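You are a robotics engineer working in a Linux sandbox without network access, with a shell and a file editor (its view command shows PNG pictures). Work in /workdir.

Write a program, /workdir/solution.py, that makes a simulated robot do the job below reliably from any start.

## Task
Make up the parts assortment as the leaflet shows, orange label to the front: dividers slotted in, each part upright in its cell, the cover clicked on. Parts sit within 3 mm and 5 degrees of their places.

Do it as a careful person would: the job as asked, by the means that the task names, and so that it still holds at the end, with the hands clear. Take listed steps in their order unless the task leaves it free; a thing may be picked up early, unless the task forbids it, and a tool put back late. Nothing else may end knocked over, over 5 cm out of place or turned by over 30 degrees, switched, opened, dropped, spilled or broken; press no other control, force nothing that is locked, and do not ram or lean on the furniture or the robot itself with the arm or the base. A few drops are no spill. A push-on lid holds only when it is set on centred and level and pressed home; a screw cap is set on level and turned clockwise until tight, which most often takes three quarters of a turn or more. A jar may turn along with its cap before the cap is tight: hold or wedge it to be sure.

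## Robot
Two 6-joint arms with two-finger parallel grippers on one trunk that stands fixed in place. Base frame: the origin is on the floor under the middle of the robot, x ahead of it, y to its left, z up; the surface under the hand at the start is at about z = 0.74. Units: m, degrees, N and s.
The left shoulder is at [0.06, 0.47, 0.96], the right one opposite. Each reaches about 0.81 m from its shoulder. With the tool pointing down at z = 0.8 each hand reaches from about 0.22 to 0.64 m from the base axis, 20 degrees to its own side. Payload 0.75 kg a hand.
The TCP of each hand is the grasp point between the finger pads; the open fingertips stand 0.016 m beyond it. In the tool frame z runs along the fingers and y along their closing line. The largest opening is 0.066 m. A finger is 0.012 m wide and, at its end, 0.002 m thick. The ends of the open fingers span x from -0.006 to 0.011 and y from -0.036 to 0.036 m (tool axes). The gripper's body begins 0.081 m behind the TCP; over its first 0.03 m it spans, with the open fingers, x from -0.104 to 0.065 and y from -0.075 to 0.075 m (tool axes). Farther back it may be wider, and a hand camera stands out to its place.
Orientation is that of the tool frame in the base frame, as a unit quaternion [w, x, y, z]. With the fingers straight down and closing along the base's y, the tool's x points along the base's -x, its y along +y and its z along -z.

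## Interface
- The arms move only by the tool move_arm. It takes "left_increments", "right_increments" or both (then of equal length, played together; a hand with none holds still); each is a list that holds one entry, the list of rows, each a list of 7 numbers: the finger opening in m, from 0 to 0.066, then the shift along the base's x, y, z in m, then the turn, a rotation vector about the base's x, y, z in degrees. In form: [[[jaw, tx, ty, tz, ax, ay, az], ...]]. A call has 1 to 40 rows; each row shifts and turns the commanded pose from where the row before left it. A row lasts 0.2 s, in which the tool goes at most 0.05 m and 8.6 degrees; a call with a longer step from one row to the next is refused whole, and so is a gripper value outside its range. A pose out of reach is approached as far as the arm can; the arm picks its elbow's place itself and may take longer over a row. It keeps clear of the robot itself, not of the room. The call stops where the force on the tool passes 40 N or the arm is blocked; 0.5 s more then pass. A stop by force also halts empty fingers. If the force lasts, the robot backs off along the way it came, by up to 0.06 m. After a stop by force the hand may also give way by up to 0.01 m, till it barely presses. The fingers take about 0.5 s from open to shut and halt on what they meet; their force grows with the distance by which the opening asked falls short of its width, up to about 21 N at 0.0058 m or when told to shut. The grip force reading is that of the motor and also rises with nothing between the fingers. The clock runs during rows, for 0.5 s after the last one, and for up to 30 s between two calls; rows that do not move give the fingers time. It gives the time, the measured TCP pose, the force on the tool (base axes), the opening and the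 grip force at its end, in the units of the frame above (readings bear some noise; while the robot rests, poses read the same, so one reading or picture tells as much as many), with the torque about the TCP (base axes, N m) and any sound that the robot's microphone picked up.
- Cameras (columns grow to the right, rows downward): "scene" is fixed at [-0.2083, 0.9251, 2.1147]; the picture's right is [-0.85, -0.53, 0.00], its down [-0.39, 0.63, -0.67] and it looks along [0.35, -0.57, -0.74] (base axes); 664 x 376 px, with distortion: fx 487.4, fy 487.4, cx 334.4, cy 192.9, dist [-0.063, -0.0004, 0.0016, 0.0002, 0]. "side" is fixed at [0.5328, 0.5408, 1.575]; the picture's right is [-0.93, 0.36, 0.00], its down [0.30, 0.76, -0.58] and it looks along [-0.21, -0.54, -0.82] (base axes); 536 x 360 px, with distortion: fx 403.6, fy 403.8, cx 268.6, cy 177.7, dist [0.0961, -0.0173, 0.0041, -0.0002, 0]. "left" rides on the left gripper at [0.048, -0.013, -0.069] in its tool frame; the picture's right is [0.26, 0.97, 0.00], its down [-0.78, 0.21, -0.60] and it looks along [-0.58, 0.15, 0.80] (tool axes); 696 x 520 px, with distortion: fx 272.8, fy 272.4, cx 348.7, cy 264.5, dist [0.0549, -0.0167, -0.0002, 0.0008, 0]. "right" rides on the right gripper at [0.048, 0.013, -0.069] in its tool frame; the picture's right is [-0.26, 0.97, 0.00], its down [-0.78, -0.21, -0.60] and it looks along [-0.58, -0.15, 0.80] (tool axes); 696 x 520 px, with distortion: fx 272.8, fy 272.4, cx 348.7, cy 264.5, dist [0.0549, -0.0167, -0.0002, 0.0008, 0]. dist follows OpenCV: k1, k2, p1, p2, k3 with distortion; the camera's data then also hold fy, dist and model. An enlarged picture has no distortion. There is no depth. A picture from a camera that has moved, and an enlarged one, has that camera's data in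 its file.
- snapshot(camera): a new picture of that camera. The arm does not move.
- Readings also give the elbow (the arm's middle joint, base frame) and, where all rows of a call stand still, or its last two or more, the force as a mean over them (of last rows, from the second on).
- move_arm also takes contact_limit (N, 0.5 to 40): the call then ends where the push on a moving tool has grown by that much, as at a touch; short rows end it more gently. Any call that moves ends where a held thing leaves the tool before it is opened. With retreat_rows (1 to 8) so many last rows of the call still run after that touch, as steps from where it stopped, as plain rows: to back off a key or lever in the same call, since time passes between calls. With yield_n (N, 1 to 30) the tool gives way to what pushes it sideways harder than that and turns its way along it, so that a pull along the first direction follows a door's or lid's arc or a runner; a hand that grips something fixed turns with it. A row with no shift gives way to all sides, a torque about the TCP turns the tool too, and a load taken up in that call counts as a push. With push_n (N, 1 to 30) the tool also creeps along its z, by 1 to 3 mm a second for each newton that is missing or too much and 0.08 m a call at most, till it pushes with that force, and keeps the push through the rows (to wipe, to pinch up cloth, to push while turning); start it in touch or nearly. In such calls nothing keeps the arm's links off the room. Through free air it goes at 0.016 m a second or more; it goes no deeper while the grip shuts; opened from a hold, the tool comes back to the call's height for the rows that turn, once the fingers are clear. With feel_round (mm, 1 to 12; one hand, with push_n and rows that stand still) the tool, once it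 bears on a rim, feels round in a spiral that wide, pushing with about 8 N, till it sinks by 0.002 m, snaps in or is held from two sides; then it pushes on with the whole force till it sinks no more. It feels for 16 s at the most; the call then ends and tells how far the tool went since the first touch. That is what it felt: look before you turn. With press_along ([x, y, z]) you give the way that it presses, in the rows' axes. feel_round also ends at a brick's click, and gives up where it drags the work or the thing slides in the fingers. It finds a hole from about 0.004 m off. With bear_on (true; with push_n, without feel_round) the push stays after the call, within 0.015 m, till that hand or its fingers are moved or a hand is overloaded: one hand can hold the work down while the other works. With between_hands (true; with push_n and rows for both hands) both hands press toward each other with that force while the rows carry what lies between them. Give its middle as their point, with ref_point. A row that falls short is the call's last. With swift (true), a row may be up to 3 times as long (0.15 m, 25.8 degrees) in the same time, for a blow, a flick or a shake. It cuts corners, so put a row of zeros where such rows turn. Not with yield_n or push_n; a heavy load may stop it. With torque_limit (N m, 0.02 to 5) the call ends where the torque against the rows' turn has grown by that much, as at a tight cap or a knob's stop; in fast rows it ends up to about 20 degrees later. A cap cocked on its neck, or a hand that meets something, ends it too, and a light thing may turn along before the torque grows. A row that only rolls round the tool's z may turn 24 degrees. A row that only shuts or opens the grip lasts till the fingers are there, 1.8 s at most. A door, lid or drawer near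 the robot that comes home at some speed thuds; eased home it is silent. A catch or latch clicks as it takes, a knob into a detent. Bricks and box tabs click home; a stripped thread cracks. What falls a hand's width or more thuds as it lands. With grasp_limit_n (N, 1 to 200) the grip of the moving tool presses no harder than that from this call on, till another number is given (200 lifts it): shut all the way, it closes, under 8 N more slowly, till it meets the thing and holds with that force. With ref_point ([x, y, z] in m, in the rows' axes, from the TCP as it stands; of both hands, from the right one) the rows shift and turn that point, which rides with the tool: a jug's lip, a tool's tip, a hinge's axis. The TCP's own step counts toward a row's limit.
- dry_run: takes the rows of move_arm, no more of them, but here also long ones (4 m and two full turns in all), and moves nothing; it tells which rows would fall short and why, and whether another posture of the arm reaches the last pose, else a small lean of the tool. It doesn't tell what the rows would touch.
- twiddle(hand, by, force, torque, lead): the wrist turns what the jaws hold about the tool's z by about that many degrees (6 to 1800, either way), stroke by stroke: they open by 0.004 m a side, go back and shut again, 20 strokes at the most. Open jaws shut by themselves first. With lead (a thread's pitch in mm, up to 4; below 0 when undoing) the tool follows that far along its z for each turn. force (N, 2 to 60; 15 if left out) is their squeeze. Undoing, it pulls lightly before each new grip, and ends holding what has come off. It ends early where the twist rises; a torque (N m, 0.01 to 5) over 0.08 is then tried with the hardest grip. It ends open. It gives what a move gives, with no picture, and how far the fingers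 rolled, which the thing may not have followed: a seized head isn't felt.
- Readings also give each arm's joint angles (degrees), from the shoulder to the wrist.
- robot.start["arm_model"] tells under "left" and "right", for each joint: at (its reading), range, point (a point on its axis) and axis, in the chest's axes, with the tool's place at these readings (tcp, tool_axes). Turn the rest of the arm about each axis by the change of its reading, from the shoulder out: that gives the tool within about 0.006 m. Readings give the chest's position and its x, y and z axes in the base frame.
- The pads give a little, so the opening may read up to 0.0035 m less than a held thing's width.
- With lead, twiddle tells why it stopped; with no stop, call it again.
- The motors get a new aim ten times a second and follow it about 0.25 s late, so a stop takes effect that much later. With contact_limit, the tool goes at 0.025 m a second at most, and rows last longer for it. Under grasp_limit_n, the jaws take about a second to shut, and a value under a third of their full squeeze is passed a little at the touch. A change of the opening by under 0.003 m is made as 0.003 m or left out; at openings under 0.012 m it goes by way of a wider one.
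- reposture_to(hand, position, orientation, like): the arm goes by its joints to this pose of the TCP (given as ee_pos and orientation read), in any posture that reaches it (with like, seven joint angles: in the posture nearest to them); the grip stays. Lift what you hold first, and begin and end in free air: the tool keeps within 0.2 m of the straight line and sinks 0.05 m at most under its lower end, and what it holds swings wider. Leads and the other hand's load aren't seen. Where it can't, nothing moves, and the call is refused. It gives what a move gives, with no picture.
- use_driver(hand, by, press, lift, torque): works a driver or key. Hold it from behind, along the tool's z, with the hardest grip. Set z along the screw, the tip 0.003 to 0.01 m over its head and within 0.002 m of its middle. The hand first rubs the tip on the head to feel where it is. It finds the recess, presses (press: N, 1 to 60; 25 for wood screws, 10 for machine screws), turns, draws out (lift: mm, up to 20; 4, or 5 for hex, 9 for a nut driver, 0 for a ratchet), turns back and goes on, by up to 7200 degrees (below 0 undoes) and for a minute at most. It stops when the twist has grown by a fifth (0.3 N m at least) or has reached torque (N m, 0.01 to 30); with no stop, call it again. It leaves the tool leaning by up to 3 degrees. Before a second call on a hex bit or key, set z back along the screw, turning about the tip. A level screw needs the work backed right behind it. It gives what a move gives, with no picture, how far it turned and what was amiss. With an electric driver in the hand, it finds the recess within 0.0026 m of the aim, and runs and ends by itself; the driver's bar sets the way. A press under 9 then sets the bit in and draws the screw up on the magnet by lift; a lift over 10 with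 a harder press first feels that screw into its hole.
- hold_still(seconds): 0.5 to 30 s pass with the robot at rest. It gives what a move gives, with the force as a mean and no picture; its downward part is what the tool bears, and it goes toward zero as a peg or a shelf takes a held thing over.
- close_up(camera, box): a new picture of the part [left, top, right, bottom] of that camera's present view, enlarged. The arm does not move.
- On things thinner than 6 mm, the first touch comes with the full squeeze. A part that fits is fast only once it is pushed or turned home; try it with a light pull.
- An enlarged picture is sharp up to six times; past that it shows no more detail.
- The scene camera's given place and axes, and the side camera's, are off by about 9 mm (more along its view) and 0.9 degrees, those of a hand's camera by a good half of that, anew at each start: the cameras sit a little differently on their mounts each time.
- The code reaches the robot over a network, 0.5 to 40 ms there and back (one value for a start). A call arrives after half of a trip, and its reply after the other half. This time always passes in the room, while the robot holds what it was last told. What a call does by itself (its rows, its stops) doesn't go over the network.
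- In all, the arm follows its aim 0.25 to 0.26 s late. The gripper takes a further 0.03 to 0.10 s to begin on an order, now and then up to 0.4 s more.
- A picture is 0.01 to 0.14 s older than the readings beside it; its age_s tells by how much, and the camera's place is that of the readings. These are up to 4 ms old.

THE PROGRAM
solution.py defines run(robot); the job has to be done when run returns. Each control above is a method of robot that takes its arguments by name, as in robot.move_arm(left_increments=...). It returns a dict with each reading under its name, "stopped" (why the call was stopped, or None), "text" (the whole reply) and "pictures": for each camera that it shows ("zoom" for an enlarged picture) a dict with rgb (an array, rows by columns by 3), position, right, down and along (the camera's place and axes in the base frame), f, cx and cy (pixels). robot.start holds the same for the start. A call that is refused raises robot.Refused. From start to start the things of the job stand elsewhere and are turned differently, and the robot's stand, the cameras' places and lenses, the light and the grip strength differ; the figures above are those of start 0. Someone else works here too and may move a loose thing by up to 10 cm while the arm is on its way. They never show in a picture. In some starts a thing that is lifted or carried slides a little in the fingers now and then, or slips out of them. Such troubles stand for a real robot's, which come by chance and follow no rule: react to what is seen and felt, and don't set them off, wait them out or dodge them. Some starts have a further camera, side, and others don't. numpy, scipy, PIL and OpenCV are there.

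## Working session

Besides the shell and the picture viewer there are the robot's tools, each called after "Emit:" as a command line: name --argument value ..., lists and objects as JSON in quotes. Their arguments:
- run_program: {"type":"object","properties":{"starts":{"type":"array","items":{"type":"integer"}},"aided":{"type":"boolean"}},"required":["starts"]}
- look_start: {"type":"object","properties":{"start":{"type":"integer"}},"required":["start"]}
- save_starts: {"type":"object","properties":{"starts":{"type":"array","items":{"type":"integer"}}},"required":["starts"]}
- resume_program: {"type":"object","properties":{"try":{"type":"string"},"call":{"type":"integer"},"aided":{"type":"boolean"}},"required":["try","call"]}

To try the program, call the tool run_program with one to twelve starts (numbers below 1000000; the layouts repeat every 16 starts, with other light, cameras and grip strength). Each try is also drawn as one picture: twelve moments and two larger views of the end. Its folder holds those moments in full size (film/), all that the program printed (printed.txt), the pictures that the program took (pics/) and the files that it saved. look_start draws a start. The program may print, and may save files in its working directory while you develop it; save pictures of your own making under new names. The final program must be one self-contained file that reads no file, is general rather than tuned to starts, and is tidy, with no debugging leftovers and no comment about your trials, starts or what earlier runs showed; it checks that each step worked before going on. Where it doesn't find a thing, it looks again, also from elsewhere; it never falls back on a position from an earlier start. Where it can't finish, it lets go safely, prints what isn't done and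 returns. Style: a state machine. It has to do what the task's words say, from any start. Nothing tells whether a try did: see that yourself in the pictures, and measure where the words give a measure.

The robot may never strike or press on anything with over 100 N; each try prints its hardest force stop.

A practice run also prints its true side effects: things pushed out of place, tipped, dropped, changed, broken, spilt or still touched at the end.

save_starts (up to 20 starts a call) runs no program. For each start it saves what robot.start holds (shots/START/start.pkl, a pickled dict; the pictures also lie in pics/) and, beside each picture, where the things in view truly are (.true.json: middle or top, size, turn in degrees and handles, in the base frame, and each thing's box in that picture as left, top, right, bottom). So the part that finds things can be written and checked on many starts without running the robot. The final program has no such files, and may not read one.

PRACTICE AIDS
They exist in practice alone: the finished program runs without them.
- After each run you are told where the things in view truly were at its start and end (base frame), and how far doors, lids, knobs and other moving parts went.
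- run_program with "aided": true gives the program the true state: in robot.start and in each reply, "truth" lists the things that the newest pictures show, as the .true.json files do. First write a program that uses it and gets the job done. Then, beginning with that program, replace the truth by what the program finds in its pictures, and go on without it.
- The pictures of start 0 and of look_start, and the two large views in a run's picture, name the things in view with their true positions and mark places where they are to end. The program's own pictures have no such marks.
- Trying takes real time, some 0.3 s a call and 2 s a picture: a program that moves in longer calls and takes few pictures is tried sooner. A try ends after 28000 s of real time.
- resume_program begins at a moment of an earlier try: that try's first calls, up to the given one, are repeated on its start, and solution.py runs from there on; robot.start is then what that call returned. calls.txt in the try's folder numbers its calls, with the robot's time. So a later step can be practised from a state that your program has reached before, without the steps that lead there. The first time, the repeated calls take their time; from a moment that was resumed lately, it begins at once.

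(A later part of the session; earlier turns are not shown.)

Emit:
run_program --starts '[0,1,4,5,6,7]' --aided true

```text
start 0: the program ran to its end; ended at 896 s after 598 calls; force stops 0; side effects: none; picture: runs/027_start0/film.png
truly, at the start (base frame, m): grey assortment case middle [0.47, -0.013, 0.752], turned -99.0 degrees; long white divider middle [0.288, -0.311, 0.754], turned -78.0 degrees; long white divider middle [0.32, -0.305, 0.754], turned -78.0 degrees; short orange divider middle [0.352, -0.298, 0.754], turned -78.0 degrees; short orange divider middle [0.385, -0.291, 0.754], turned -78.0 degrees; silver capacitor middle [0.556, 0.236, 0.763], turned -10.0 degrees; red wire spool middle [0.304, 0.202, 0.758], turned -180.0 degrees; yellow transformer middle [0.317, -0.09, 0.759], turned 137.0 degrees; green pilot lamp middle [0.659, 0.236, 0.761], turned -3.0 degrees; copper choke middle [0.336, -0.175, 0.758], turned -39.0 degrees; pink capacitor middle [0.456, 0.279, 0.761], turned 85.0 degrees; gold heat sink middle [0.387, 0.206, 0.757], turned 107.0 degrees; cream rheostat middle [0.618, -0.088, 0.763], turned -10.0 degrees; fluted black knob middle [0.385, 0.133, 0.757], turned 127.0 degrees; clear cover middle [0.559, -0.349, 0.775], turned -92.0 degrees; divider stand middle [0.336, -0.301, 0.745], turned -78.0 degrees
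truly, at the end (base frame, m): grey assortment case middle [0.339, -0.015, 0.752], turned -91.0 degrees; long white divider middle [0.365, -0.016, 0.754], turned -91.0 degrees; long white divider middle [0.314, -0.015, 0.754], turned -91.0 degrees; short orange divider middle [0.339, -0.043, 0.754], turned 179.0 degrees; short orange divider middle [0.34, 0.013, 0.754], turned 179.0 degrees; silver capacitor middle [0.391, 0.039, 0.767], turned -92.0 degrees; red wire spool middle [0.39, -0.017, 0.762], turned -124.0 degrees; yellow transformer middle [0.389, -0.073, 0.763], turned 89.0 degrees; green pilot lamp middle [0.339, 0.039, 0.765], turned 55.0 degrees; copper choke middle [0.339, -0.015, 0.762], turned -55.0 degrees; pink capacitor middle [0.337, -0.07, 0.765], turned 90.0 degrees; gold heat sink middle [0.289, 0.04, 0.761], turned 89.0 degrees; cream rheostat middle [0.288, -0.013, 0.767], turned 50.0 degrees; fluted black knob middle [0.288, -0.068, 0.761], turned -56.0 degrees; clear cover middle [0.559, -0.349, 0.775], turned -92.0 degrees; divider stand middle [0.338, -0.301, 0.745], turned -78.0 degrees
Stopped because the yellow transformer can't be reached.
Not done: yellow transformer, cover

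start 1: the program ran to its end; ended at 808 s after 558 calls; force stops 0; side effects: none; picture: runs/027_start1/film.png
truly, at the start (base frame, m): grey assortment case middle [0.467, -0.037, 0.752], turned 1.0 degrees; long white divider middle [0.296, -0.284, 0.754], turned -81.0 degrees; long white divider middle [0.328, -0.278, 0.754], turned -81.0 degrees; short orange divider middle [0.361, -0.273, 0.754], turned -81.0 degrees; short orange divider middle [0.393, -0.268, 0.754], turned -81.0 degrees; silver capacitor middle [0.348, 0.255, 0.763], turned 11.0 degrees; red wire spool middle [0.605, 0.111, 0.758], turned -112.0 degrees; yellow transformer middle [0.327, -0.106, 0.759], turned 63.0 degrees; green pilot lamp middle [0.367, 0.378, 0.761], turned -42.0 degrees; copper choke middle [0.629, -0.085, 0.758], turned -46.0 degrees; pink capacitor middle [0.306, -0.007, 0.761], turned 106.0 degrees; gold heat sink middle [0.477, 0.287, 0.757], turned 28.0 degrees; cream rheostat middle [0.561, 0.226, 0.763], turned 34.0 degrees; fluted black knob middle [0.416, 0.089, 0.757], turned 96.0 degrees; clear cover middle [0.556, -0.284, 0.775], turned -95.0 degrees; divider stand middle [0.344, -0.276, 0.745], turned -81.0 degrees
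truly, at the end (base frame, m): grey assortment case middle [0.345, 0.016, 0.752], turned -86.0 degrees; long white divider middle [0.37, 0.017, 0.754], turned 94.0 degrees; long white divider middle [0.32, 0.014, 0.754], turned -86.0 degrees; short orange divider middle [0.347, -0.012, 0.754], turned -177.0 degrees; short orange divider middle [0.343, 0.043, 0.754], turned -176.0 degrees; silver capacitor middle [0.393, 0.073, 0.767], turned -86.0 degrees; red wire spool middle [0.396, 0.019, 0.762], turned -108.0 degrees; yellow transformer middle [0.398, -0.036, 0.763], turned 94.0 degrees; green pilot lamp middle [0.34, 0.069, 0.765], turned -71.0 degrees; copper choke middle [0.344, 0.017, 0.762], turned 19.0 degrees; pink capacitor middle [0.349, -0.039, 0.765], turned 93.0 degrees; gold heat sink middle [0.477, 0.287, 0.757], turned 28.0 degrees; cream rheostat middle [0.561, 0.226, 0.763], turned 34.0 degrees; fluted black knob middle [0.426, 0.201, 0.757], turned 108.0 degrees; clear cover middle [0.556, -0.284, 0.775], turned -95.0 degrees; divider stand middle [0.341, -0.277, 0.745], turned -81.0 degrees
Stopped because not found: green lamp.
Not done: green lamp, gold heat sink, cream rheostat, black knob, cover

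start 4: the program ran to its end; ended at 889 s after 619 calls; force stops 0; side effects: none; picture: runs/027_start4/film.png
truly, at the start (base frame, m): grey assortment case middle [0.561, -0.028, 0.752], turned -95.0 degrees; long white divider middle [0.329, -0.282, 0.754], turned -105.0 degrees; long white divider middle [0.361, -0.291, 0.754], turned -105.0 degrees; short orange divider middle [0.392, -0.3, 0.754], turned -105.0 degrees; short orange divider middle [0.424, -0.308, 0.754], turned -105.0 degrees; silver capacitor middle [0.341, 0.046, 0.763], turned 165.0 degrees; red wire spool middle [0.423, -0.055, 0.758], turned -176.0 degrees; yellow transformer middle [0.455, 0.188, 0.759], turned 171.0 degrees; green pilot lamp middle [0.376, 0.381, 0.761], turned 96.0 degrees; copper choke middle [0.305, -0.145, 0.758], turned 133.0 degrees; pink capacitor middle [0.517, 0.128, 0.761], turned -72.0 degrees; gold heat sink middle [0.378, 0.272, 0.757], turned -98.0 degrees; cream rheostat middle [0.492, 0.297, 0.763], turned 97.0 degrees; fluted black knob middle [0.374, 0.135, 0.757], turned -171.0 degrees; clear cover middle [0.546, -0.336, 0.775], turned -90.0 degrees; divider stand middle [0.376, -0.295, 0.745], turned -105.0 degrees
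truly, at the end (base frame, m): grey assortment case middle [0.338, -0.01, 0.752], turned -90.0 degrees; long white divider middle [0.363, -0.011, 0.754], turned -90.0 degrees; long white divider middle [0.312, -0.01, 0.754], turned -90.0 degrees; short orange divider middle [0.338, -0.038, 0.754], turned 180.0 degrees; short orange divider middle [0.338, 0.017, 0.754], turned 180.0 degrees; silver capacitor middle [0.389, 0.046, 0.767], turned 90.0 degrees; red wire spool middle [0.388, -0.009, 0.762], turned -101.0 degrees; yellow transformer middle [0.389, -0.065, 0.763], turned 91.0 degrees; green pilot lamp middle [0.338, 0.044, 0.765], turned 83.0 degrees; copper choke middle [0.337, -0.01, 0.762], turned 138.0 degrees; pink capacitor middle [0.337, -0.066, 0.765], turned -90.0 degrees; gold heat sink middle [0.285, 0.045, 0.761], turned -90.0 degrees; cream rheostat middle [0.286, -0.01, 0.767], turned 67.0 degrees; fluted black knob middle [0.286, -0.065, 0.761], turned 58.0 degrees; clear cover middle [0.338, -0.01, 0.788], turned -90.0 degrees; divider stand middle [0.375, -0.295, 0.745], turned -105.0 degrees
The assortment is made up.

start 5: the program ran to its end; ended at 741 s after 518 calls; force stops 0; side effects: none; picture: runs/027_start5/film.png
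truly, at the start (base frame, m): grey assortment case middle [0.508, 0.025, 0.752], turned -95.0 degrees; long white divider middle [0.284, -0.168, 0.754], turned -97.0 degrees; long white divider middle [0.317, -0.172, 0.754], turned -97.0 degrees; short orange divider middle [0.35, -0.176, 0.754], turned -97.0 degrees; short orange divider middle [0.382, -0.18, 0.754], turned -97.0 degrees; silver capacitor middle [0.319, 0.053, 0.763], turned -175.0 degrees; red wire spool middle [0.295, 0.284, 0.758], turned -126.0 degrees; yellow transformer middle [0.334, 0.166, 0.759], turned 21.0 degrees; green pilot lamp middle [0.387, 0.429, 0.761], turned 176.0 degrees; copper choke middle [0.326, 0.366, 0.758], turned 58.0 degrees; pink capacitor middle [0.375, 0.071, 0.761], turned 74.0 degrees; gold heat sink middle [0.61, 0.379, 0.757], turned 67.0 degrees; cream rheostat middle [0.716, 0.27, 0.763], turned 128.0 degrees; fluted black knob middle [0.624, 0.168, 0.757], turned 150.0 degrees; clear cover middle [0.552, -0.26, 0.775], turned -107.0 degrees; divider stand middle [0.333, -0.174, 0.745], turned -97.0 degrees
truly, at the end (base frame, m): grey assortment case middle [0.345, 0.021, 0.752], turned -90.0 degrees; long white divider middle [0.37, 0.021, 0.754], turned -90.0 degrees; long white divider middle [0.319, 0.02, 0.754], turned -90.0 degrees; short orange divider middle [0.345, -0.007, 0.754], turned -180.0 degrees; short orange divider middle [0.345, 0.048, 0.754], turned -179.0 degrees; silver capacitor middle [0.395, 0.077, 0.767], turned -89.0 degrees; red wire spool middle [0.396, 0.021, 0.762], turned 177.0 degrees; yellow transformer middle [0.395, -0.036, 0.763], turned 90.0 degrees; green pilot lamp middle [0.344, 0.075, 0.765], turned 176.0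 degrees; copper choke middle [0.344, 0.021, 0.762], turned 27.0 degrees; pink capacitor middle [0.345, -0.033, 0.765], turned 90.0 degrees; gold heat sink middle [0.291, 0.074, 0.761], turned 90.0 degrees; cream rheostat middle [0.296, 0.018, 0.767], turned 84.0 degrees; fluted black knob middle [0.624, 0.168, 0.757], turned 150.0 degrees; clear cover middle [0.552, -0.26, 0.775], turned -107.0 degrees; divider stand middle [0.335, -0.174, 0.745], turned -98.0 degrees
Stopped because the cream rheostat can't be reached.
Not done: cream rheostat, black knob, cover

start 6: the program ran to its end; ended at 960 s after 667 calls; force stops 0; side effects: none; picture: runs/027_start6/film.png
truly, at the start (base frame, m): grey assortment case middle [0.403, -0.131, 0.752], turned 62.0 degrees; long white divider middle [0.316, -0.371, 0.754], turned -83.0 degrees; long white divider middle [0.348, -0.367, 0.754], turned -83.0 degrees; short orange divider middle [0.381, -0.362, 0.754], turned -83.0 degrees; short orange divider middle [0.414, -0.358, 0.754], turned -83.0 degrees; silver capacitor middle [0.564, 0.003, 0.763], turned 92.0 degrees; red wire spool middle [0.592, -0.189, 0.758], turned -115.0 degrees; yellow transformer middle [0.569, -0.079, 0.759], turned -98.0 degrees; green pilot lamp middle [0.31, 0.255, 0.761], turned -24.0 degrees; copper choke middle [0.491, 0.304, 0.758], turned 120.0 degrees; pink capacitor middle [0.328, 0.184, 0.761], turned -167.0 degrees; gold heat sink middle [0.727, 0.202, 0.757], turned 114.0 degrees; cream rheostat middle [0.3, 0.033, 0.763], turned 134.0 degrees; fluted black knob middle [0.57, 0.153, 0.757], turned 97.0 degrees; clear cover middle [0.547, -0.358, 0.775], turned -92.0 degrees; divider stand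 middle [0.365, -0.365, 0.745], turned -83.0 degrees
truly, at the end (base frame, m): grey assortment case middle [0.342, -0.003, 0.752], turned -91.0 degrees; long white divider middle [0.367, -0.003, 0.754], turned -91.0 degrees; long white divider middle [0.316, -0.002, 0.754], turned -91.0 degrees; short orange divider middle [0.341, -0.03, 0.754], turned 179.0 degrees; short orange divider middle [0.342, 0.025, 0.754], turned 179.0 degrees; silver capacitor middle [0.392, 0.052, 0.767], turned 89.0 degrees; red wire spool middle [0.392, -0.003, 0.762], turned -97.0 degrees; yellow transformer middle [0.392, -0.059, 0.763], turned -90.0 degrees; green pilot lamp middle [0.343, 0.052, 0.765], turned 20.0 degrees; copper choke middle [0.342, -0.003, 0.762], turned 89.0 degrees; pink capacitor middle [0.342, -0.059, 0.765], turned -91.0 degrees; gold heat sink middle [0.291, 0.053, 0.761], turned -90.0 degrees; cream rheostat middle [0.29, -0.003, 0.767], turned 149.0 degrees; fluted black knob middle [0.287, -0.057, 0.761], turned 126.0 degrees; clear cover middle [0.342, -0.003, 0.788], turned -91.0 degrees; divider stand middle [0.366, -0.364, 0.745], turned -83.0 degrees
The cover snapped on, but it is not seen in its place.

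start 7: the program ran to its end; ended at 878 s after 649 calls; force stops 0; side effects: none; picture: runs/027_start7/film.png
truly, at the start (base frame, m): grey assortment case middle [0.545, 0.047, 0.752], turned -90.0 degrees; long white divider middle [0.391, -0.224, 0.754], turned -86.0 degrees; long white divider middle [0.423, -0.222, 0.754], turned -86.0 degrees; short orange divider middle [0.456, -0.219, 0.754], turned -86.0 degrees; short orange divider middle [0.489, -0.217, 0.754], turned -86.0 degrees; silver capacitor middle [0.745, 0.364, 0.763], turned -167.0 degrees; red wire spool middle [0.533, 0.354, 0.758], turned 142.0 degrees; yellow transformer middle [0.568, 0.195, 0.759], turned 143.0 degrees; green pilot lamp middle [0.505, 0.286, 0.761], turned 154.0 degrees; copper choke middle [0.393, -0.084, 0.758], turned -32.0 degrees; pink capacitor middle [0.348, 0.077, 0.761], turned -39.0 degrees; gold heat sink middle [0.399, 0.364, 0.757], turned 89.0 degrees; cream rheostat middle [0.386, 0.236, 0.763], turned 43.0 degrees; fluted black knob middle [0.648, 0.393, 0.757], turned -162.0 degrees; clear cover middle [0.639, -0.249, 0.775], turned -156.0 degrees; divider stand middle [0.44, -0.22, 0.745], turned -86.0 degrees
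truly, at the end (base frame, m): grey assortment case middle [0.382, -0.02, 0.752], turned -90.0 degrees; long white divider middle [0.408, -0.02, 0.754], turned -90.0 degrees; long white divider middle [0.356, -0.02, 0.754], turned -90.0 degrees; short orange divider middle [0.382, -0.048, 0.754], turned -180.0 degrees; short orange divider middle [0.382, 0.007, 0.754], turned -180.0 degrees; silver capacitor middle [0.433, 0.036, 0.767], turned 90.0 degrees; red wire spool middle [0.432, -0.021, 0.762], turned 127.0 degrees; yellow transformer middle [0.435, -0.075, 0.763], turned 91.0 degrees; green pilot lamp middle [0.382, 0.034, 0.765], turned 139.0 degrees; copper choke middle [0.381, -0.02, 0.762], turned -74.0 degrees; pink capacitor middle [0.382, -0.076, 0.765], turned 90.0 degrees; gold heat sink middle [0.33, 0.035, 0.761], turned 90.0 degrees; cream rheostat middle [0.33, -0.02, 0.767], turned 33.0 degrees; fluted black knob middle [0.331, -0.076, 0.761], turned 164.0 degrees; clear cover middle [0.382, -0.02, 0.788], turned -90.0 degrees; divider stand middle [0.432, -0.221, 0.745], turned -87.0 degrees
The assortment is made up.
```

```bash
cd /workdir; cat > brief.sh <<'E'
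#!/bin/sh
for d in "$@"; do echo "== $d"; grep -E 'PICK|DRAG|CHECK|BAD|!!|lost|withdraw|search|give_up|END|VERDICT|Error|over -?[0-9]|inspect' $d/log.txt | grep -v '<genexpr>' | awk '{if ($1=="fit" && $2==last) next; last=($1=="fit")?$2:""; print}' | sed -E 's/^ *//; s/ divider//; s/measure_load/load/; s/measure //; s/ +/ /g; s/ \(.*\) -> \(.*\)//; s/ t[0-9]+ / /; s/ pitch / p/; s/ cost / c/; s/ miss .*//; s/ d \[.*//; s/ BAD \(.*//; s/ v[01]\.[0-9]+//; s/^PICK ([0-9]+) ([a-z]+)( [a-z]+)* (l|r)[a-z]+ /\nP\1 \2 \4 /; s/^CHECK .* True \[ ?([^ ]+) ([^ ]+) .*/ok \1,\2/; s/^CHECK .* False/NO/; s/^over /o/' | cut -c1-420 | tr '\n' '|' | sed 's/||/| /g'; echo; done
E
sh brief.sh runs/027_start{0,1,4,5,6,7}
```

```text
== runs/027_start0
search 52 t83| P64 yellow l p21 c2.3|DRAG 85 case right p0 c-7.7| P99 white r p0 c2.2|o10.2|ok 0.,0.| P127 white r p1 c1.8|o21.2|o21.1|o21.8|o10.3|ok 0.,0.| P186 orange r p0 c1.9|o14.0|ok 0.,0.| P213 orange r p0 c2.3|o8.0|ok 0.,0.| P240 yellow l p21 c3.9|NO [ 2.1 -2.5 -1.1 -0.1 0.4 0.4]| P265 yellow r p0 c4.0|ok -0.8,-0.7| P292 red l p7 c1.7|NO [-1.9 1.7 1. -0.2 -0.7 -0. ]| P319 red r p8 c3.1|ok -0.1,-0.5| P345 silver l p14 c0.8|ok 0.5,-0.1| P372 pink l p14 c1.6|ok -1.2,0.2| P393 copper r p1 c1.4|ok -0.2,0.5| P415 green l p28 c2.7|fit 436 load green lamp e0.49 c0.24 n359|ok -0.8,-0.8| P443 gold l p0 c1.4|ok 0.1,-0.5| P464 cream r p28 c6.3| P482 cream l p0 c2.2|ok -0.4,0.8| P505 black l p7 c1.3|NO [-0.4 -3.3 -0.2 -0.2 -0.2 0. ]| P535 black r p0 c2.9|ok 0.7,0.9|inspect 562 t908|NO [-0.9 -0.6 -2.6 0.1 0.7 0.2]|ok -0.4,-0.5|ok 0.6,-0.3|ok -1.2,0.2|ok -0.6,-0.6|ok -0.9,-0.5|ok 0.1,-0.3|ok 0.1,1.3|ok 0.6,0.9|give_up 593 t1350|END 595 calls 302 fits 1362s real 429s cpu the yellow transformer can't be reached|VERDICT FAIL 16 case [0.339, -0.015, 0.752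] -91.0 long:0.7/0/0/t0 long:0.7/0/0/t0 short:0.7/0/0/t0 short:0.7/0/0/t0 silver:0.1/-1/0/t0 red:1.1/0/0/t0 yellow:2.1/0/0/t0 green:1.4/0/0/t0 copper:0.0/0/0/t0 pink:1.0/1/0/t0 gold:0.9/0/0/t0 cream:1.1/0/0/t0 fluted:1.5/0/0/t0 BAD clear:399.9/-1/-14/t0|
== runs/027_start1
search 53 t84| P67 yellow l p21 c2.6| P87 pink l p0 c0.2| P104 black l p1 c0.1|DRAG 119 case left p0 c-7.6| P130 white r p7 c2.7|o12.8|ok 0.,0.| P165 white r p0 c1.9|o7.9|ok 0.,0.| P192 orange r p0 c1.9|o13.6|NO [ 3.5 0.5 0.3 -0. 0.2 0. ]| P221 orange r p0 c0.2|o12.7|NO [ 2.2 0.5 0.1 -0.1 0.1 0.4]| P250 orange r p0 c0.2|o12.5|ok 0.,0.| P278 orange r p14 c2.7|o18.4|o14.0|ok 0.,0.| P321 yellow l p14 c3.0|ok -0.8,-1.2| P348 red l p28 c2.5|NO [ 1.8 3.4 -0.1 0.5 -0.8 -0. ]| P376 red r p15 c3.0|ok -0.2,-0.3| P400 silver l p0 c0.8|ok 0.5,-1.8| P425 pink l p7 c1.1|ok 0.5,-0.7| P451 copper r p35 c5.1| P472 copper l p0 c1.4|ok -0.7,1.1| P497 green l p0 c1.3|fit 513 load green lamp e0.50 c0.43 n361|fit 520 green lamp e0.49 c0.59 n282|NO [ 0. 0. 0. -0. 0. -0.]|search 520 t806|give_up 553 t861|END 555 calls 255 fits 864s real 75s cpu not found: green lamp|VERDICT FAIL 16 case [0.345, 0.016, 0.752] -86.0 long:0.9/0/0/t0 long:0.5/0/0/t0 short:0.6/-1/0/t0 short:0.4/0/0/t0 silver:1.7/0/0/t0 red:0.6/0/0/t0 yellow:1.8/0/0/t0 green:2.2/0/0/t0 copper:1.4/0/0/t0 pink:0.2/-1/0/t0 BAD gold:288.3/-66/-4/t0 BAD cream:341.8/0/-4/t0 BAD fluted:275.0/0/-4/t0 BAD clear:366.8/-9/-14/t0|
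== runs/027_start4
search 51 t87| P64 red l p22 c1.1| P84 silver l p0 c0.1|DRAG 103 case right p7 c-7.4| P119 white r p0 c1.9|o20.3|o12.9|ok 0.,0.| P155 white r p0 c1.7|o16.0|ok 0.,0.| P184 orange r p0 c1.8|o10.9|ok 0.,0.| P213 orange r p0 c2.2|o10.4|ok 0.,0.| P241 yellow l p14 c3.5| P258 yellow l p21 c3.5|!! 264 stopped in row 5 (left hand): the held thing left the tool; the commanded pose is now the measured one [] [-0.9 0.6 -3.2]|lost 264 t430|search 267 t432| P270 yellow l p21 c3.5|ok 0.4,-0.5| P299 red l p7 c1.4|ok -0.1,0.7| P331 silver l p0 c0.8|ok 0.7,0.3| P358 pink l p14 c1.3|ok -0.4,-0.8| P379 copper r p0 c1.4|fit 382 copper choke e0.00 c0.05 n436|search 382 t601| P385 copper r p0 c1.4|ok -0.1,1.3| P409 green l p0 c1.3|ok 0.8,-0.4| P435 gold l p0 c1.3|ok -0.7,0.9| P459 cream l p0 c2.2|ok 0.3,-0.1| P487 black l p7 c1.1|NO [ 0.5 -2.1 -1.1 -0.6 -0.4 -0. ]| P509 black r p0 c2.8|ok -0.,-0.3|inspect 535 t839|ok 0.7,-0.7|ok -1.1,1.1|ok 1.,0.6|ok -0.2,-1.|ok -0.4,0.9|ok 1.,-1.4|ok -0.5,0.5|ok -0.1,0.6|ok 0.3,0.4| P566 cover r p0 c0.2|!! 576 stopped in row 5 (right hand): the held thing left the tool; the commanded pose is now the measured one [] [0.6 0.7 0.4]|lost 576 t906|search 579 t908| P582 cover r p0 c0.2|o3.5|!! 609 None ['heard: snap'] [-0.1 0.8 19.3]|ok 0.1,-0.1|END 616 calls 294 fits 981s real 75s cpu None|VERDICT FAIL 16 case [0.338, -0.01, 0.752] -90.0 long:1.1/0/0/t0 long:0.5/0/0/t0 short:0.5/0/0/t0 short:0.5/0/0/t0 silver:1.0/0/0/t0 red:1.4/0/0/t0 yellow:0.0/1/0/t0 green:1.0/0/0/t0 copper:1.0/0/0/t0 pink:1.4/0/0/t0 gold:2.0/0/0/t0 cream:1.0/0/0/t0 fluted:1.0/0/0/t0 BAD clear:0.0/0/-2/t0|
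== runs/027_start5
search 54 t83| P67 silver l p0 c0.8| P85 pink l p0 c0.1|DRAG 101 case left p0 c-7.7| P112 white r p7 c2.3|o21.6|o20.1|o14.8|ok 0.,0.| P157 white r p1 c1.8|o13.6|ok 0.,0.| P187 orange r p0 c1.8|o10.2|ok 0.,0.| P217 orange r p14 c2.9|o10.9|ok 0.,0.| P247 yellow l p14 c3.2|NO [ 2.6 1.5 -0.9 0. 0.4 -1.5]| P271 yellow r p1 c3.9| P290 yellow r p7 c2.6|NO [ 1.1 2.1 -0.5 -0.1 0. -0.2]| P320 yellow r p0 c3.6|ok -1.,-0.4| P343 red l p8 c1.6|ok 0.7,0.5| P364 silver l p0 c0.7|ok -0.6,1.3| P388 pink l p7 c1.0|ok -0.6,1.4| P411 copper l p1 c1.4|ok -0.8,0.2| P433 green l p0 c1.2|ok -0.4,-0.3| P452 gold l p7 c1.5|ok -1.5,-0.3| P475 cream l p35 c6.0| P493 cream l p0 c2.2|fit 508 load cream rheostat e0.62 c0.19 n204|NO [ 2.1 -2.1 -0.1 -0.2 0.2 0. ]|give_up 514 t1044|END 515 calls 267 fits 1061s real 291s cpu the cream rheostat can't be reached|VERDICT FAIL 16 case [0.345, 0.021, 0.752] -90.0 long:0.5/0/0/t0 long:1.1/0/0/t0 short:0.5/0/0/t0 short:0.5/1/0/t1 silver:1.4/1/0/t0 red:0.0/0/0/t0 yellow:2.2/0/0/t0 green:1.4/0/0/t0 copper:1.0/0/0/t0 pink:1.0/0/0/t0 BAD gold:3.6/0/0/t0 BAD cream:3.6/0/0/t0 BAD fluted:386.9/0/-4/t0 BAD clear:349.0/-17/-14/t0|
== runs/027_start6
search 57 t90| P77 cream l p0 c0.0|DRAG 94 case right p1 c-7.1|fit 97 case e0.13 c0.36 n116|search 97 t168|DRAG 100 case left p7 c-7.1| P116 white r p0 c2.6|o20.5|o14.6|ok 0.,0.| P153 white r p0 c1.9|o21.2|o12.3|ok 0.,0.| P188 orange r p0 c1.9|o10.4|ok 0.,0.| P216 orange r p1 c2.3|o11.2|NO [ 2.1 0.7 0.4 -0. 0. -0.5]| P247 orange l p0 c0.2|o13.7|ok 0.,0.| P277 yellow r p28 c4.6| P298 yellow l p21 c3.3|ok 0.6,-0.9| P321 red r p14 c1.5|ok -0.,0.2| P343 silver r p35 c4.7|ok -0.3,1.| P371 pink l p7 c1.5|ok 1.2,-1.5| P399 copper l p1 c1.4|ok 0.2,-0.2| P422 green l p0 c1.3|ok 0.4,-0.7| P441 gold l p49 c15.0| P453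 gold l p47 c15.7|fit 455 gold heat sink e0.33 c0.36 n917|search 455 t759| P458 gold l p49 c7.6|!! 468 stopped in row 5 (left hand): the held thing left the tool; the commanded pose is now the measured one [] [-0.4 0.5 0. ]|lost 468 t779|search 471 t781| P474 gold l p49 c7.6| P492 gold l p0 c1.3|NO [ 1. -2.1 -0.7 0.1 -0.3 -0.2]| P523 gold l p0 c3.7|ok 0.4,-0.1| P547 cream l p0 c2.2|ok -0.4,-1.4| P575 black l p14 c1.6|ok -1.6,0.|inspect 600 t967|ok 1.3,-1.5|ok -0.2,0.3|ok -0.2,1.4|ok 0.7,-0.8|ok 0.2,-0.5|ok 0.1,-0.4|ok 0.4,-0.1|ok -1.,-0.3|ok -2.,0.8| P629 cover r p0 c0.2|o4.0|!! 657 None ['heard: snap'] [-1.1 -1.2 21.3]|NO [-0.7 -2.2 1.8 -0.2 -0.4 -0.2]|END 664 calls 343 fits 1087s real 95s cpu None|VERDICT FAIL 16 case [0.342, -0.003, 0.752] -91.0 long:0.7/0/0/t0 long:0.7/0/0/t0 short:0.7/0/0/t0 short:0.7/0/0/t0 silver:2.1/0/0/t0 red:1.3/0/0/t0 yellow:0.1/1/0/t0 green:0.0/0/0/t0 copper:0.0/0/0/t0 pink:1.4/0/0/t0 gold:1.0/1/0/t0 cream:1.3/0/0/t0 BAD fluted:3.0/0/0/t0 BAD clear:0.0/0/-2/t0|
== runs/027_start7
search 53 t89| P66 pink l p0 c1.1|fit 69 pink capacitor e0.03 c0.08 n303|search 69 t119| P72 pink l p7 c1.2| P91 copper l p21 c1.6|DRAG 108 case left p0 c-7.7| P123 white r p14 c2.4|o11.0|ok 0.,0.| P156 white r p0 c1.9|o21.8|o15.3|o14.8|o21.5|o12.3|o13.9|ok 0.,0.| P244 orange r p1 c1.8|o13.2|ok 0.,0.| P271 orange r p14 c2.6|o18.9|o10.1|ok 0.,0.| P314 yellow l p28 c6.4| P334 yellow l p28 c5.0| P352 yellow l p28 c5.0|ok 1.4,-1.3| P379 red l p14 c1.6|ok -0.4,-1.5| P404 silver l p35 c3.5|fit 422 case e0.55 c0.47 n309|withdraw 422 t674|fit 429 case e0.54 c0.48 n297|withdraw 429 t687|ok -0.1,-0.5| P446 pink l p21 c2.3|ok 0.2,-1.4| P470 copper l p8 c1.8|ok -0.3,-0.| P491 green l p0 c1.3|ok 0.2,-0.5| P513 gold l p0 c1.3|ok -0.4,0.4| P536 cream l p0 c2.3|ok -0.7,1.2| P558 black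 l p14 c1.5|fit 574 load black knob e0.49 c0.49 n353|ok 0.2,-0.3|inspect 583 t917|ok 1.6,-0.9|ok -0.2,-1.5|ok 0.4,-0.3|ok 0.2,-0.6|ok -0.7,0.1|ok -0.1,-0.2|ok -0.4,0.6|ok -0.7,1.6|ok 0.2,-0.2| P610 cover r p14 c0.6|o4.5|!! 639 None ['heard: snap'] [-0.7 -3.7 20.8]|ok -0.2,0.3|END 646 calls 343 fits 1031s real 92s cpu None|VERDICT FAIL 16 case [0.382, -0.02, 0.752] -90.0 long:0.5/0/0/t0 long:0.5/0/0/t0 short:0.5/0/0/t0 short:0.5/0/0/t0 silver:1.0/0/0/t0 red:1.4/0/0/t0 yellow:2.0/1/0/t0 green:1.0/0/0/t0 copper:1.0/0/0/t0 pink:1.0/0/0/t0 gold:1.0/0/0/t0 cream:1.0/0/0/t0 fluted:1.0/0/0/t0 BAD clear:0.0/0/-2/t0|
```

```bash
cd /workdir; wc src/*.py; cat build.sh; cat hook.py | head -150
```

```text
  242  1225 10022 src/10_geometry.py
  156  1330  8919 src/20_models.py
  228  1548 13228 src/30_vision.py
   78   542  4417 src/35_search.py
  110   629  5561 src/40_arm.py
  205  1199 10446 src/50_hand.py
  190  1328 11238 src/60_bench.py
  143  1007  8248 src/70_eyes.py
  377  1954 18542 src/80_job.py
 1729 10762 90621 total
#!/bin/sh
cd /workdir; cat src/*.py > main.py
"""dev wrapper: logging round main.py"""
import sys; sys.path.insert(0,'/workdir')
import os
import main as M, numpy as np, pickle, cv2, time, traceback, functools, re
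np.set_printoptions(precision=2,suppress=True,linewidth=200)
_log=open('log.txt','a'); os.makedirs('dbg',exist_ok=True)
S=dict(n=0,truth={},job=None,t0=time.time(),fit=0)
def L(*a): print(*a,file=_log,flush=True)
K=np.array([1e3,1e3,1e3,57.3,57.3,57.3])
def things(r): t=r.get('truth') or []; return t if isinstance(t,list) else t['things']
class Spy:
    def __init__(s,robot): s._r=robot
    def __getattr__(s,k):
        f=getattr(s._r,k)
        if k in('start','Refused'): return f
        def call(**kw):
            r=f(**kw); S['n']+=1; S['last']=r
            if k in('move_arm',):
                side='left' if 'left_increments' in kw else 'right'; F=np.array(r[side+'_contact_force'])
                snd=[l for l in r['text'].split('\n') if re.search('sound|click|thud|heard|microphone',l)]
                if r['stopped'] or snd or 'out of reach' in r['text']: L('   !!',S['n'],r['stopped'],snd,'OOR' if 'out of reach' in r['text'] else '',F)
            return r
        return call
def ps(T): return '(%.1f %.1f %.1f y%.1f t%.1f)'%(*(T[:3,3]*1e3-(0,0,740)),M.yaw_of(T),M.tilt_of(T))
def overlay(view,shape,T,others):
    o=M.Outline(view,shape,T,list(others),800); im=view.rgb[:,:,::-1].copy()
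    if len(o.points):
        pl,st=o.candidates(4); ok=(st*np.exp(-.5*(pl/1.5)**2)).max(1)
        for p,k in zip(o.pixels,ok): cv2.circle(im,(int(round(p[0]*16)),int(round(p[1]*16))),14,((0,255,0) if k>0.5 else (0,0,255)),-1,cv2.LINE_AA,4)
    return im
def install(verbose=True):
    fit0=M.Eyes.fit
    def fit(self,view,thing,guess,doubt,*a,**k):
        f=fit0(self,view,thing,guess,doubt,*a,**k); S['fit']+=1; who=sys._getframe(1).f_code.co_name.replace('fit_round','load')
        if who in('<genexpr>','confirm') and not f.good: return f
        L('   fit',S['n'],who,thing.name,'e%.2f c%.2f v%.2f n%d'%(f.score,f.colour,f.visible,f.points),'OK' if f.good else 'BAD',ps(f.T),'d',M.twist_between(guess,f.T)*K)
        name='dbg/%03d_%s'%(S['n'],thing.name.split()[0]); S['lastfit']=f
        cv2.imwrite(name+'.jpg',np.hstack([overlay(v,f.shape,f.T,f.others) for v in f.views]))
        if not f.good or os.path.exists('/workdir/SAVEALL'):
            pickle.dump(dict(rgb=view.rgb,f=view.focal[0],fy=view.focal[1],cx=view.centre[0],cy=view.centre[1],position=view.camera[:3,3],right=view.camera[:3,0],down=view.camera[:3,1],along=view.camera[:3,2],tool=view.fingers[1],width=2*(np.abs(view.fingers[0].points[:,1]).min()-0.0002),guess=guess,doubt=doubt,T=f.T,name=thing.name,who=who,world=[(t.name,t.T,t.found,t.base and t.base.name) for t in self.bench.things]),open(name+'.pkl','wb'))
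        return f
    M.Eyes.fit=fit
    st0=M.Hand.settle
    def settle(self,goal,good,*a,**k):
        ms=[]
        def g(m): ms.append(m); return good(m)
        r=st0(self,goal,g,*a,**k); L('   settle',S['n'],r,' '.join('[%.1f %.1f %.1f|%.1f]'%tuple((m*K)[[0,1,2,5]]) for m in ms)); return r
    M.Hand.settle=settle
    ln0=M.Hand.line
    def line(self,*goals,**k):
        r=ln0(self,*goals,**k)
        if k.get('free') is False or r: L('   line',S['n'],r,'miss',M.twist_between(self.tool,goals[-1])*K,'F',self.read('contact_force'),'w',self.width)
        return r
    M.Hand.line=line
    sj0=M.Hand.set_jaw
    def set_jaw(self,o,*a,**k):
        T=self.tool; r=sj0(self,o,*a,**k); L('   jaw',S['n'],'%.1f -> %.1f'%(o*1e3,self.width*1e3),'moved',(M.twist_between(T,self.tool)*K)[:3]); return r
    M.Hand.set_jaw=set_jaw
    so0=M.Job.stands_over
    def stands_over(self,th):
        r=so0(self,th); L('   over %.1f'%(r*1e3),'miss',M.twist_between(self.plan.goal,th.T)*K); return r
    M.Job.stands_over=stands_over
    def wrapstate(name):
        f=getattr(M.Job,name)
        @functools.wraps(f)
        def g(self,*a,**k):
            p=self.plan; S['job']=self
            if name in('pick','drag'): L(name.upper(),S['n'],'t%d'%(time.time()-S['t0']),p.thing.name,p.hand.side,'pitch %.0f'%(180-M.tilt_of(p.thing.T@p.thing.grips[p.grip])),'cost %.1f'%p.cost,ps(p.thing.T),'->',ps(p.goal))
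            elif name not in('check','choose'): L(' '+name,S['n'],'t%d'%(time.time()-S['t0']))
            r=f(self,*a,**k)
            if name=='check': L('  CHECK',a[1].name,a[1].seated,(M.twist_between(self.bench.seat(a[1],a[1].T),a[1].T)*K).round(1))
            if name=='calibrate':
                for h in self.hands: L('  cal',h.side,np.degrees(h.errors[:6]),h.errors[6:9]*1e3,h.errors[9:]*K,[round(float(s['score']),2) for s in self.calibration.sightings if s['hand'] is h])
            if name=='read_label': L('  case',ps(self.case.T),'edge',self.bench.edge)
            return r
        setattr(M.Job,name,g)
    for n in [n for n in vars(M.Job) if not n.startswith('_') and n not in('run','go','travel','other','stands_over','hover','missing','holds','let_go','fail','grasp','take_aim','push_home')]: wrapstate(n)
CELL={'silver':(-55,51),'red':(0,51),'yellow':(55,51),'green':(-55,0),'copper':(0,0),'pink':(55,0),'gold':(-55,-51),'cream':(0,-51),'fluted':(55,-51),'clear':(0,0)}
def verdict(robot):
    ts={}
    for cam in ('scene','left','right'):
        r=robot.snapshot(camera=cam); tt=things(r)
        if len(tt)>len(ts): ts=tt
    if not ts: return
    c=[t for t in ts if 'case' in t['name']][0]; C=M.standing(*c['centre'][:2],c['yaw']); out=['case %s %s'%(c['centre'],c['yaw'])]; worst=0
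    for t in ts:
        k=t['name'].split()[0]; p=M.apply(M.inverse(C),t['centre'])[:2]*1e3
        if k in('grey','divider'): continue
        w=CELL.get(k) or ((0,25.5*np.sign(p[1])) if k=='long' else (27.5*np.sign(p[0]),0)); e=np.linalg.norm(p-w)
        yaw=M.wrap(t['yaw']-c['yaw']-(90 if k=='short' else 0),180) if k in('silver','pink','yellow','gold','clear','long','short') else 0
        z=t['foot_top_z'][0]*1e3-740-(14 if k=='clear' else 4); bad=e>2.9 or abs(yaw)>4 or t['tilt']>3 or abs(z)>1.5; worst+=bad
        out.append('%s%s:%.1f/%d/%.0f/t%d'%('BAD ' if bad else '',k,e,yaw,z,t['tilt']))
    L('VERDICT','FAIL' if worst or len(ts)<16 or abs(M.wrap(c['yaw']+90))>10 else 'PASS',len(ts),*out)
def run(robot,entry=None):
    install()
    try: (entry or M.run)(Spy(robot))
    except Exception: L(traceback.format_exc()); print('CRASH')
    L('END',S['n'],'calls',S['fit'],'fits %.0fs real %.0fs cpu'%(time.time()-S['t0'],time.process_time()),S['job'] and S['job'].trouble)
    verdict(robot)
```

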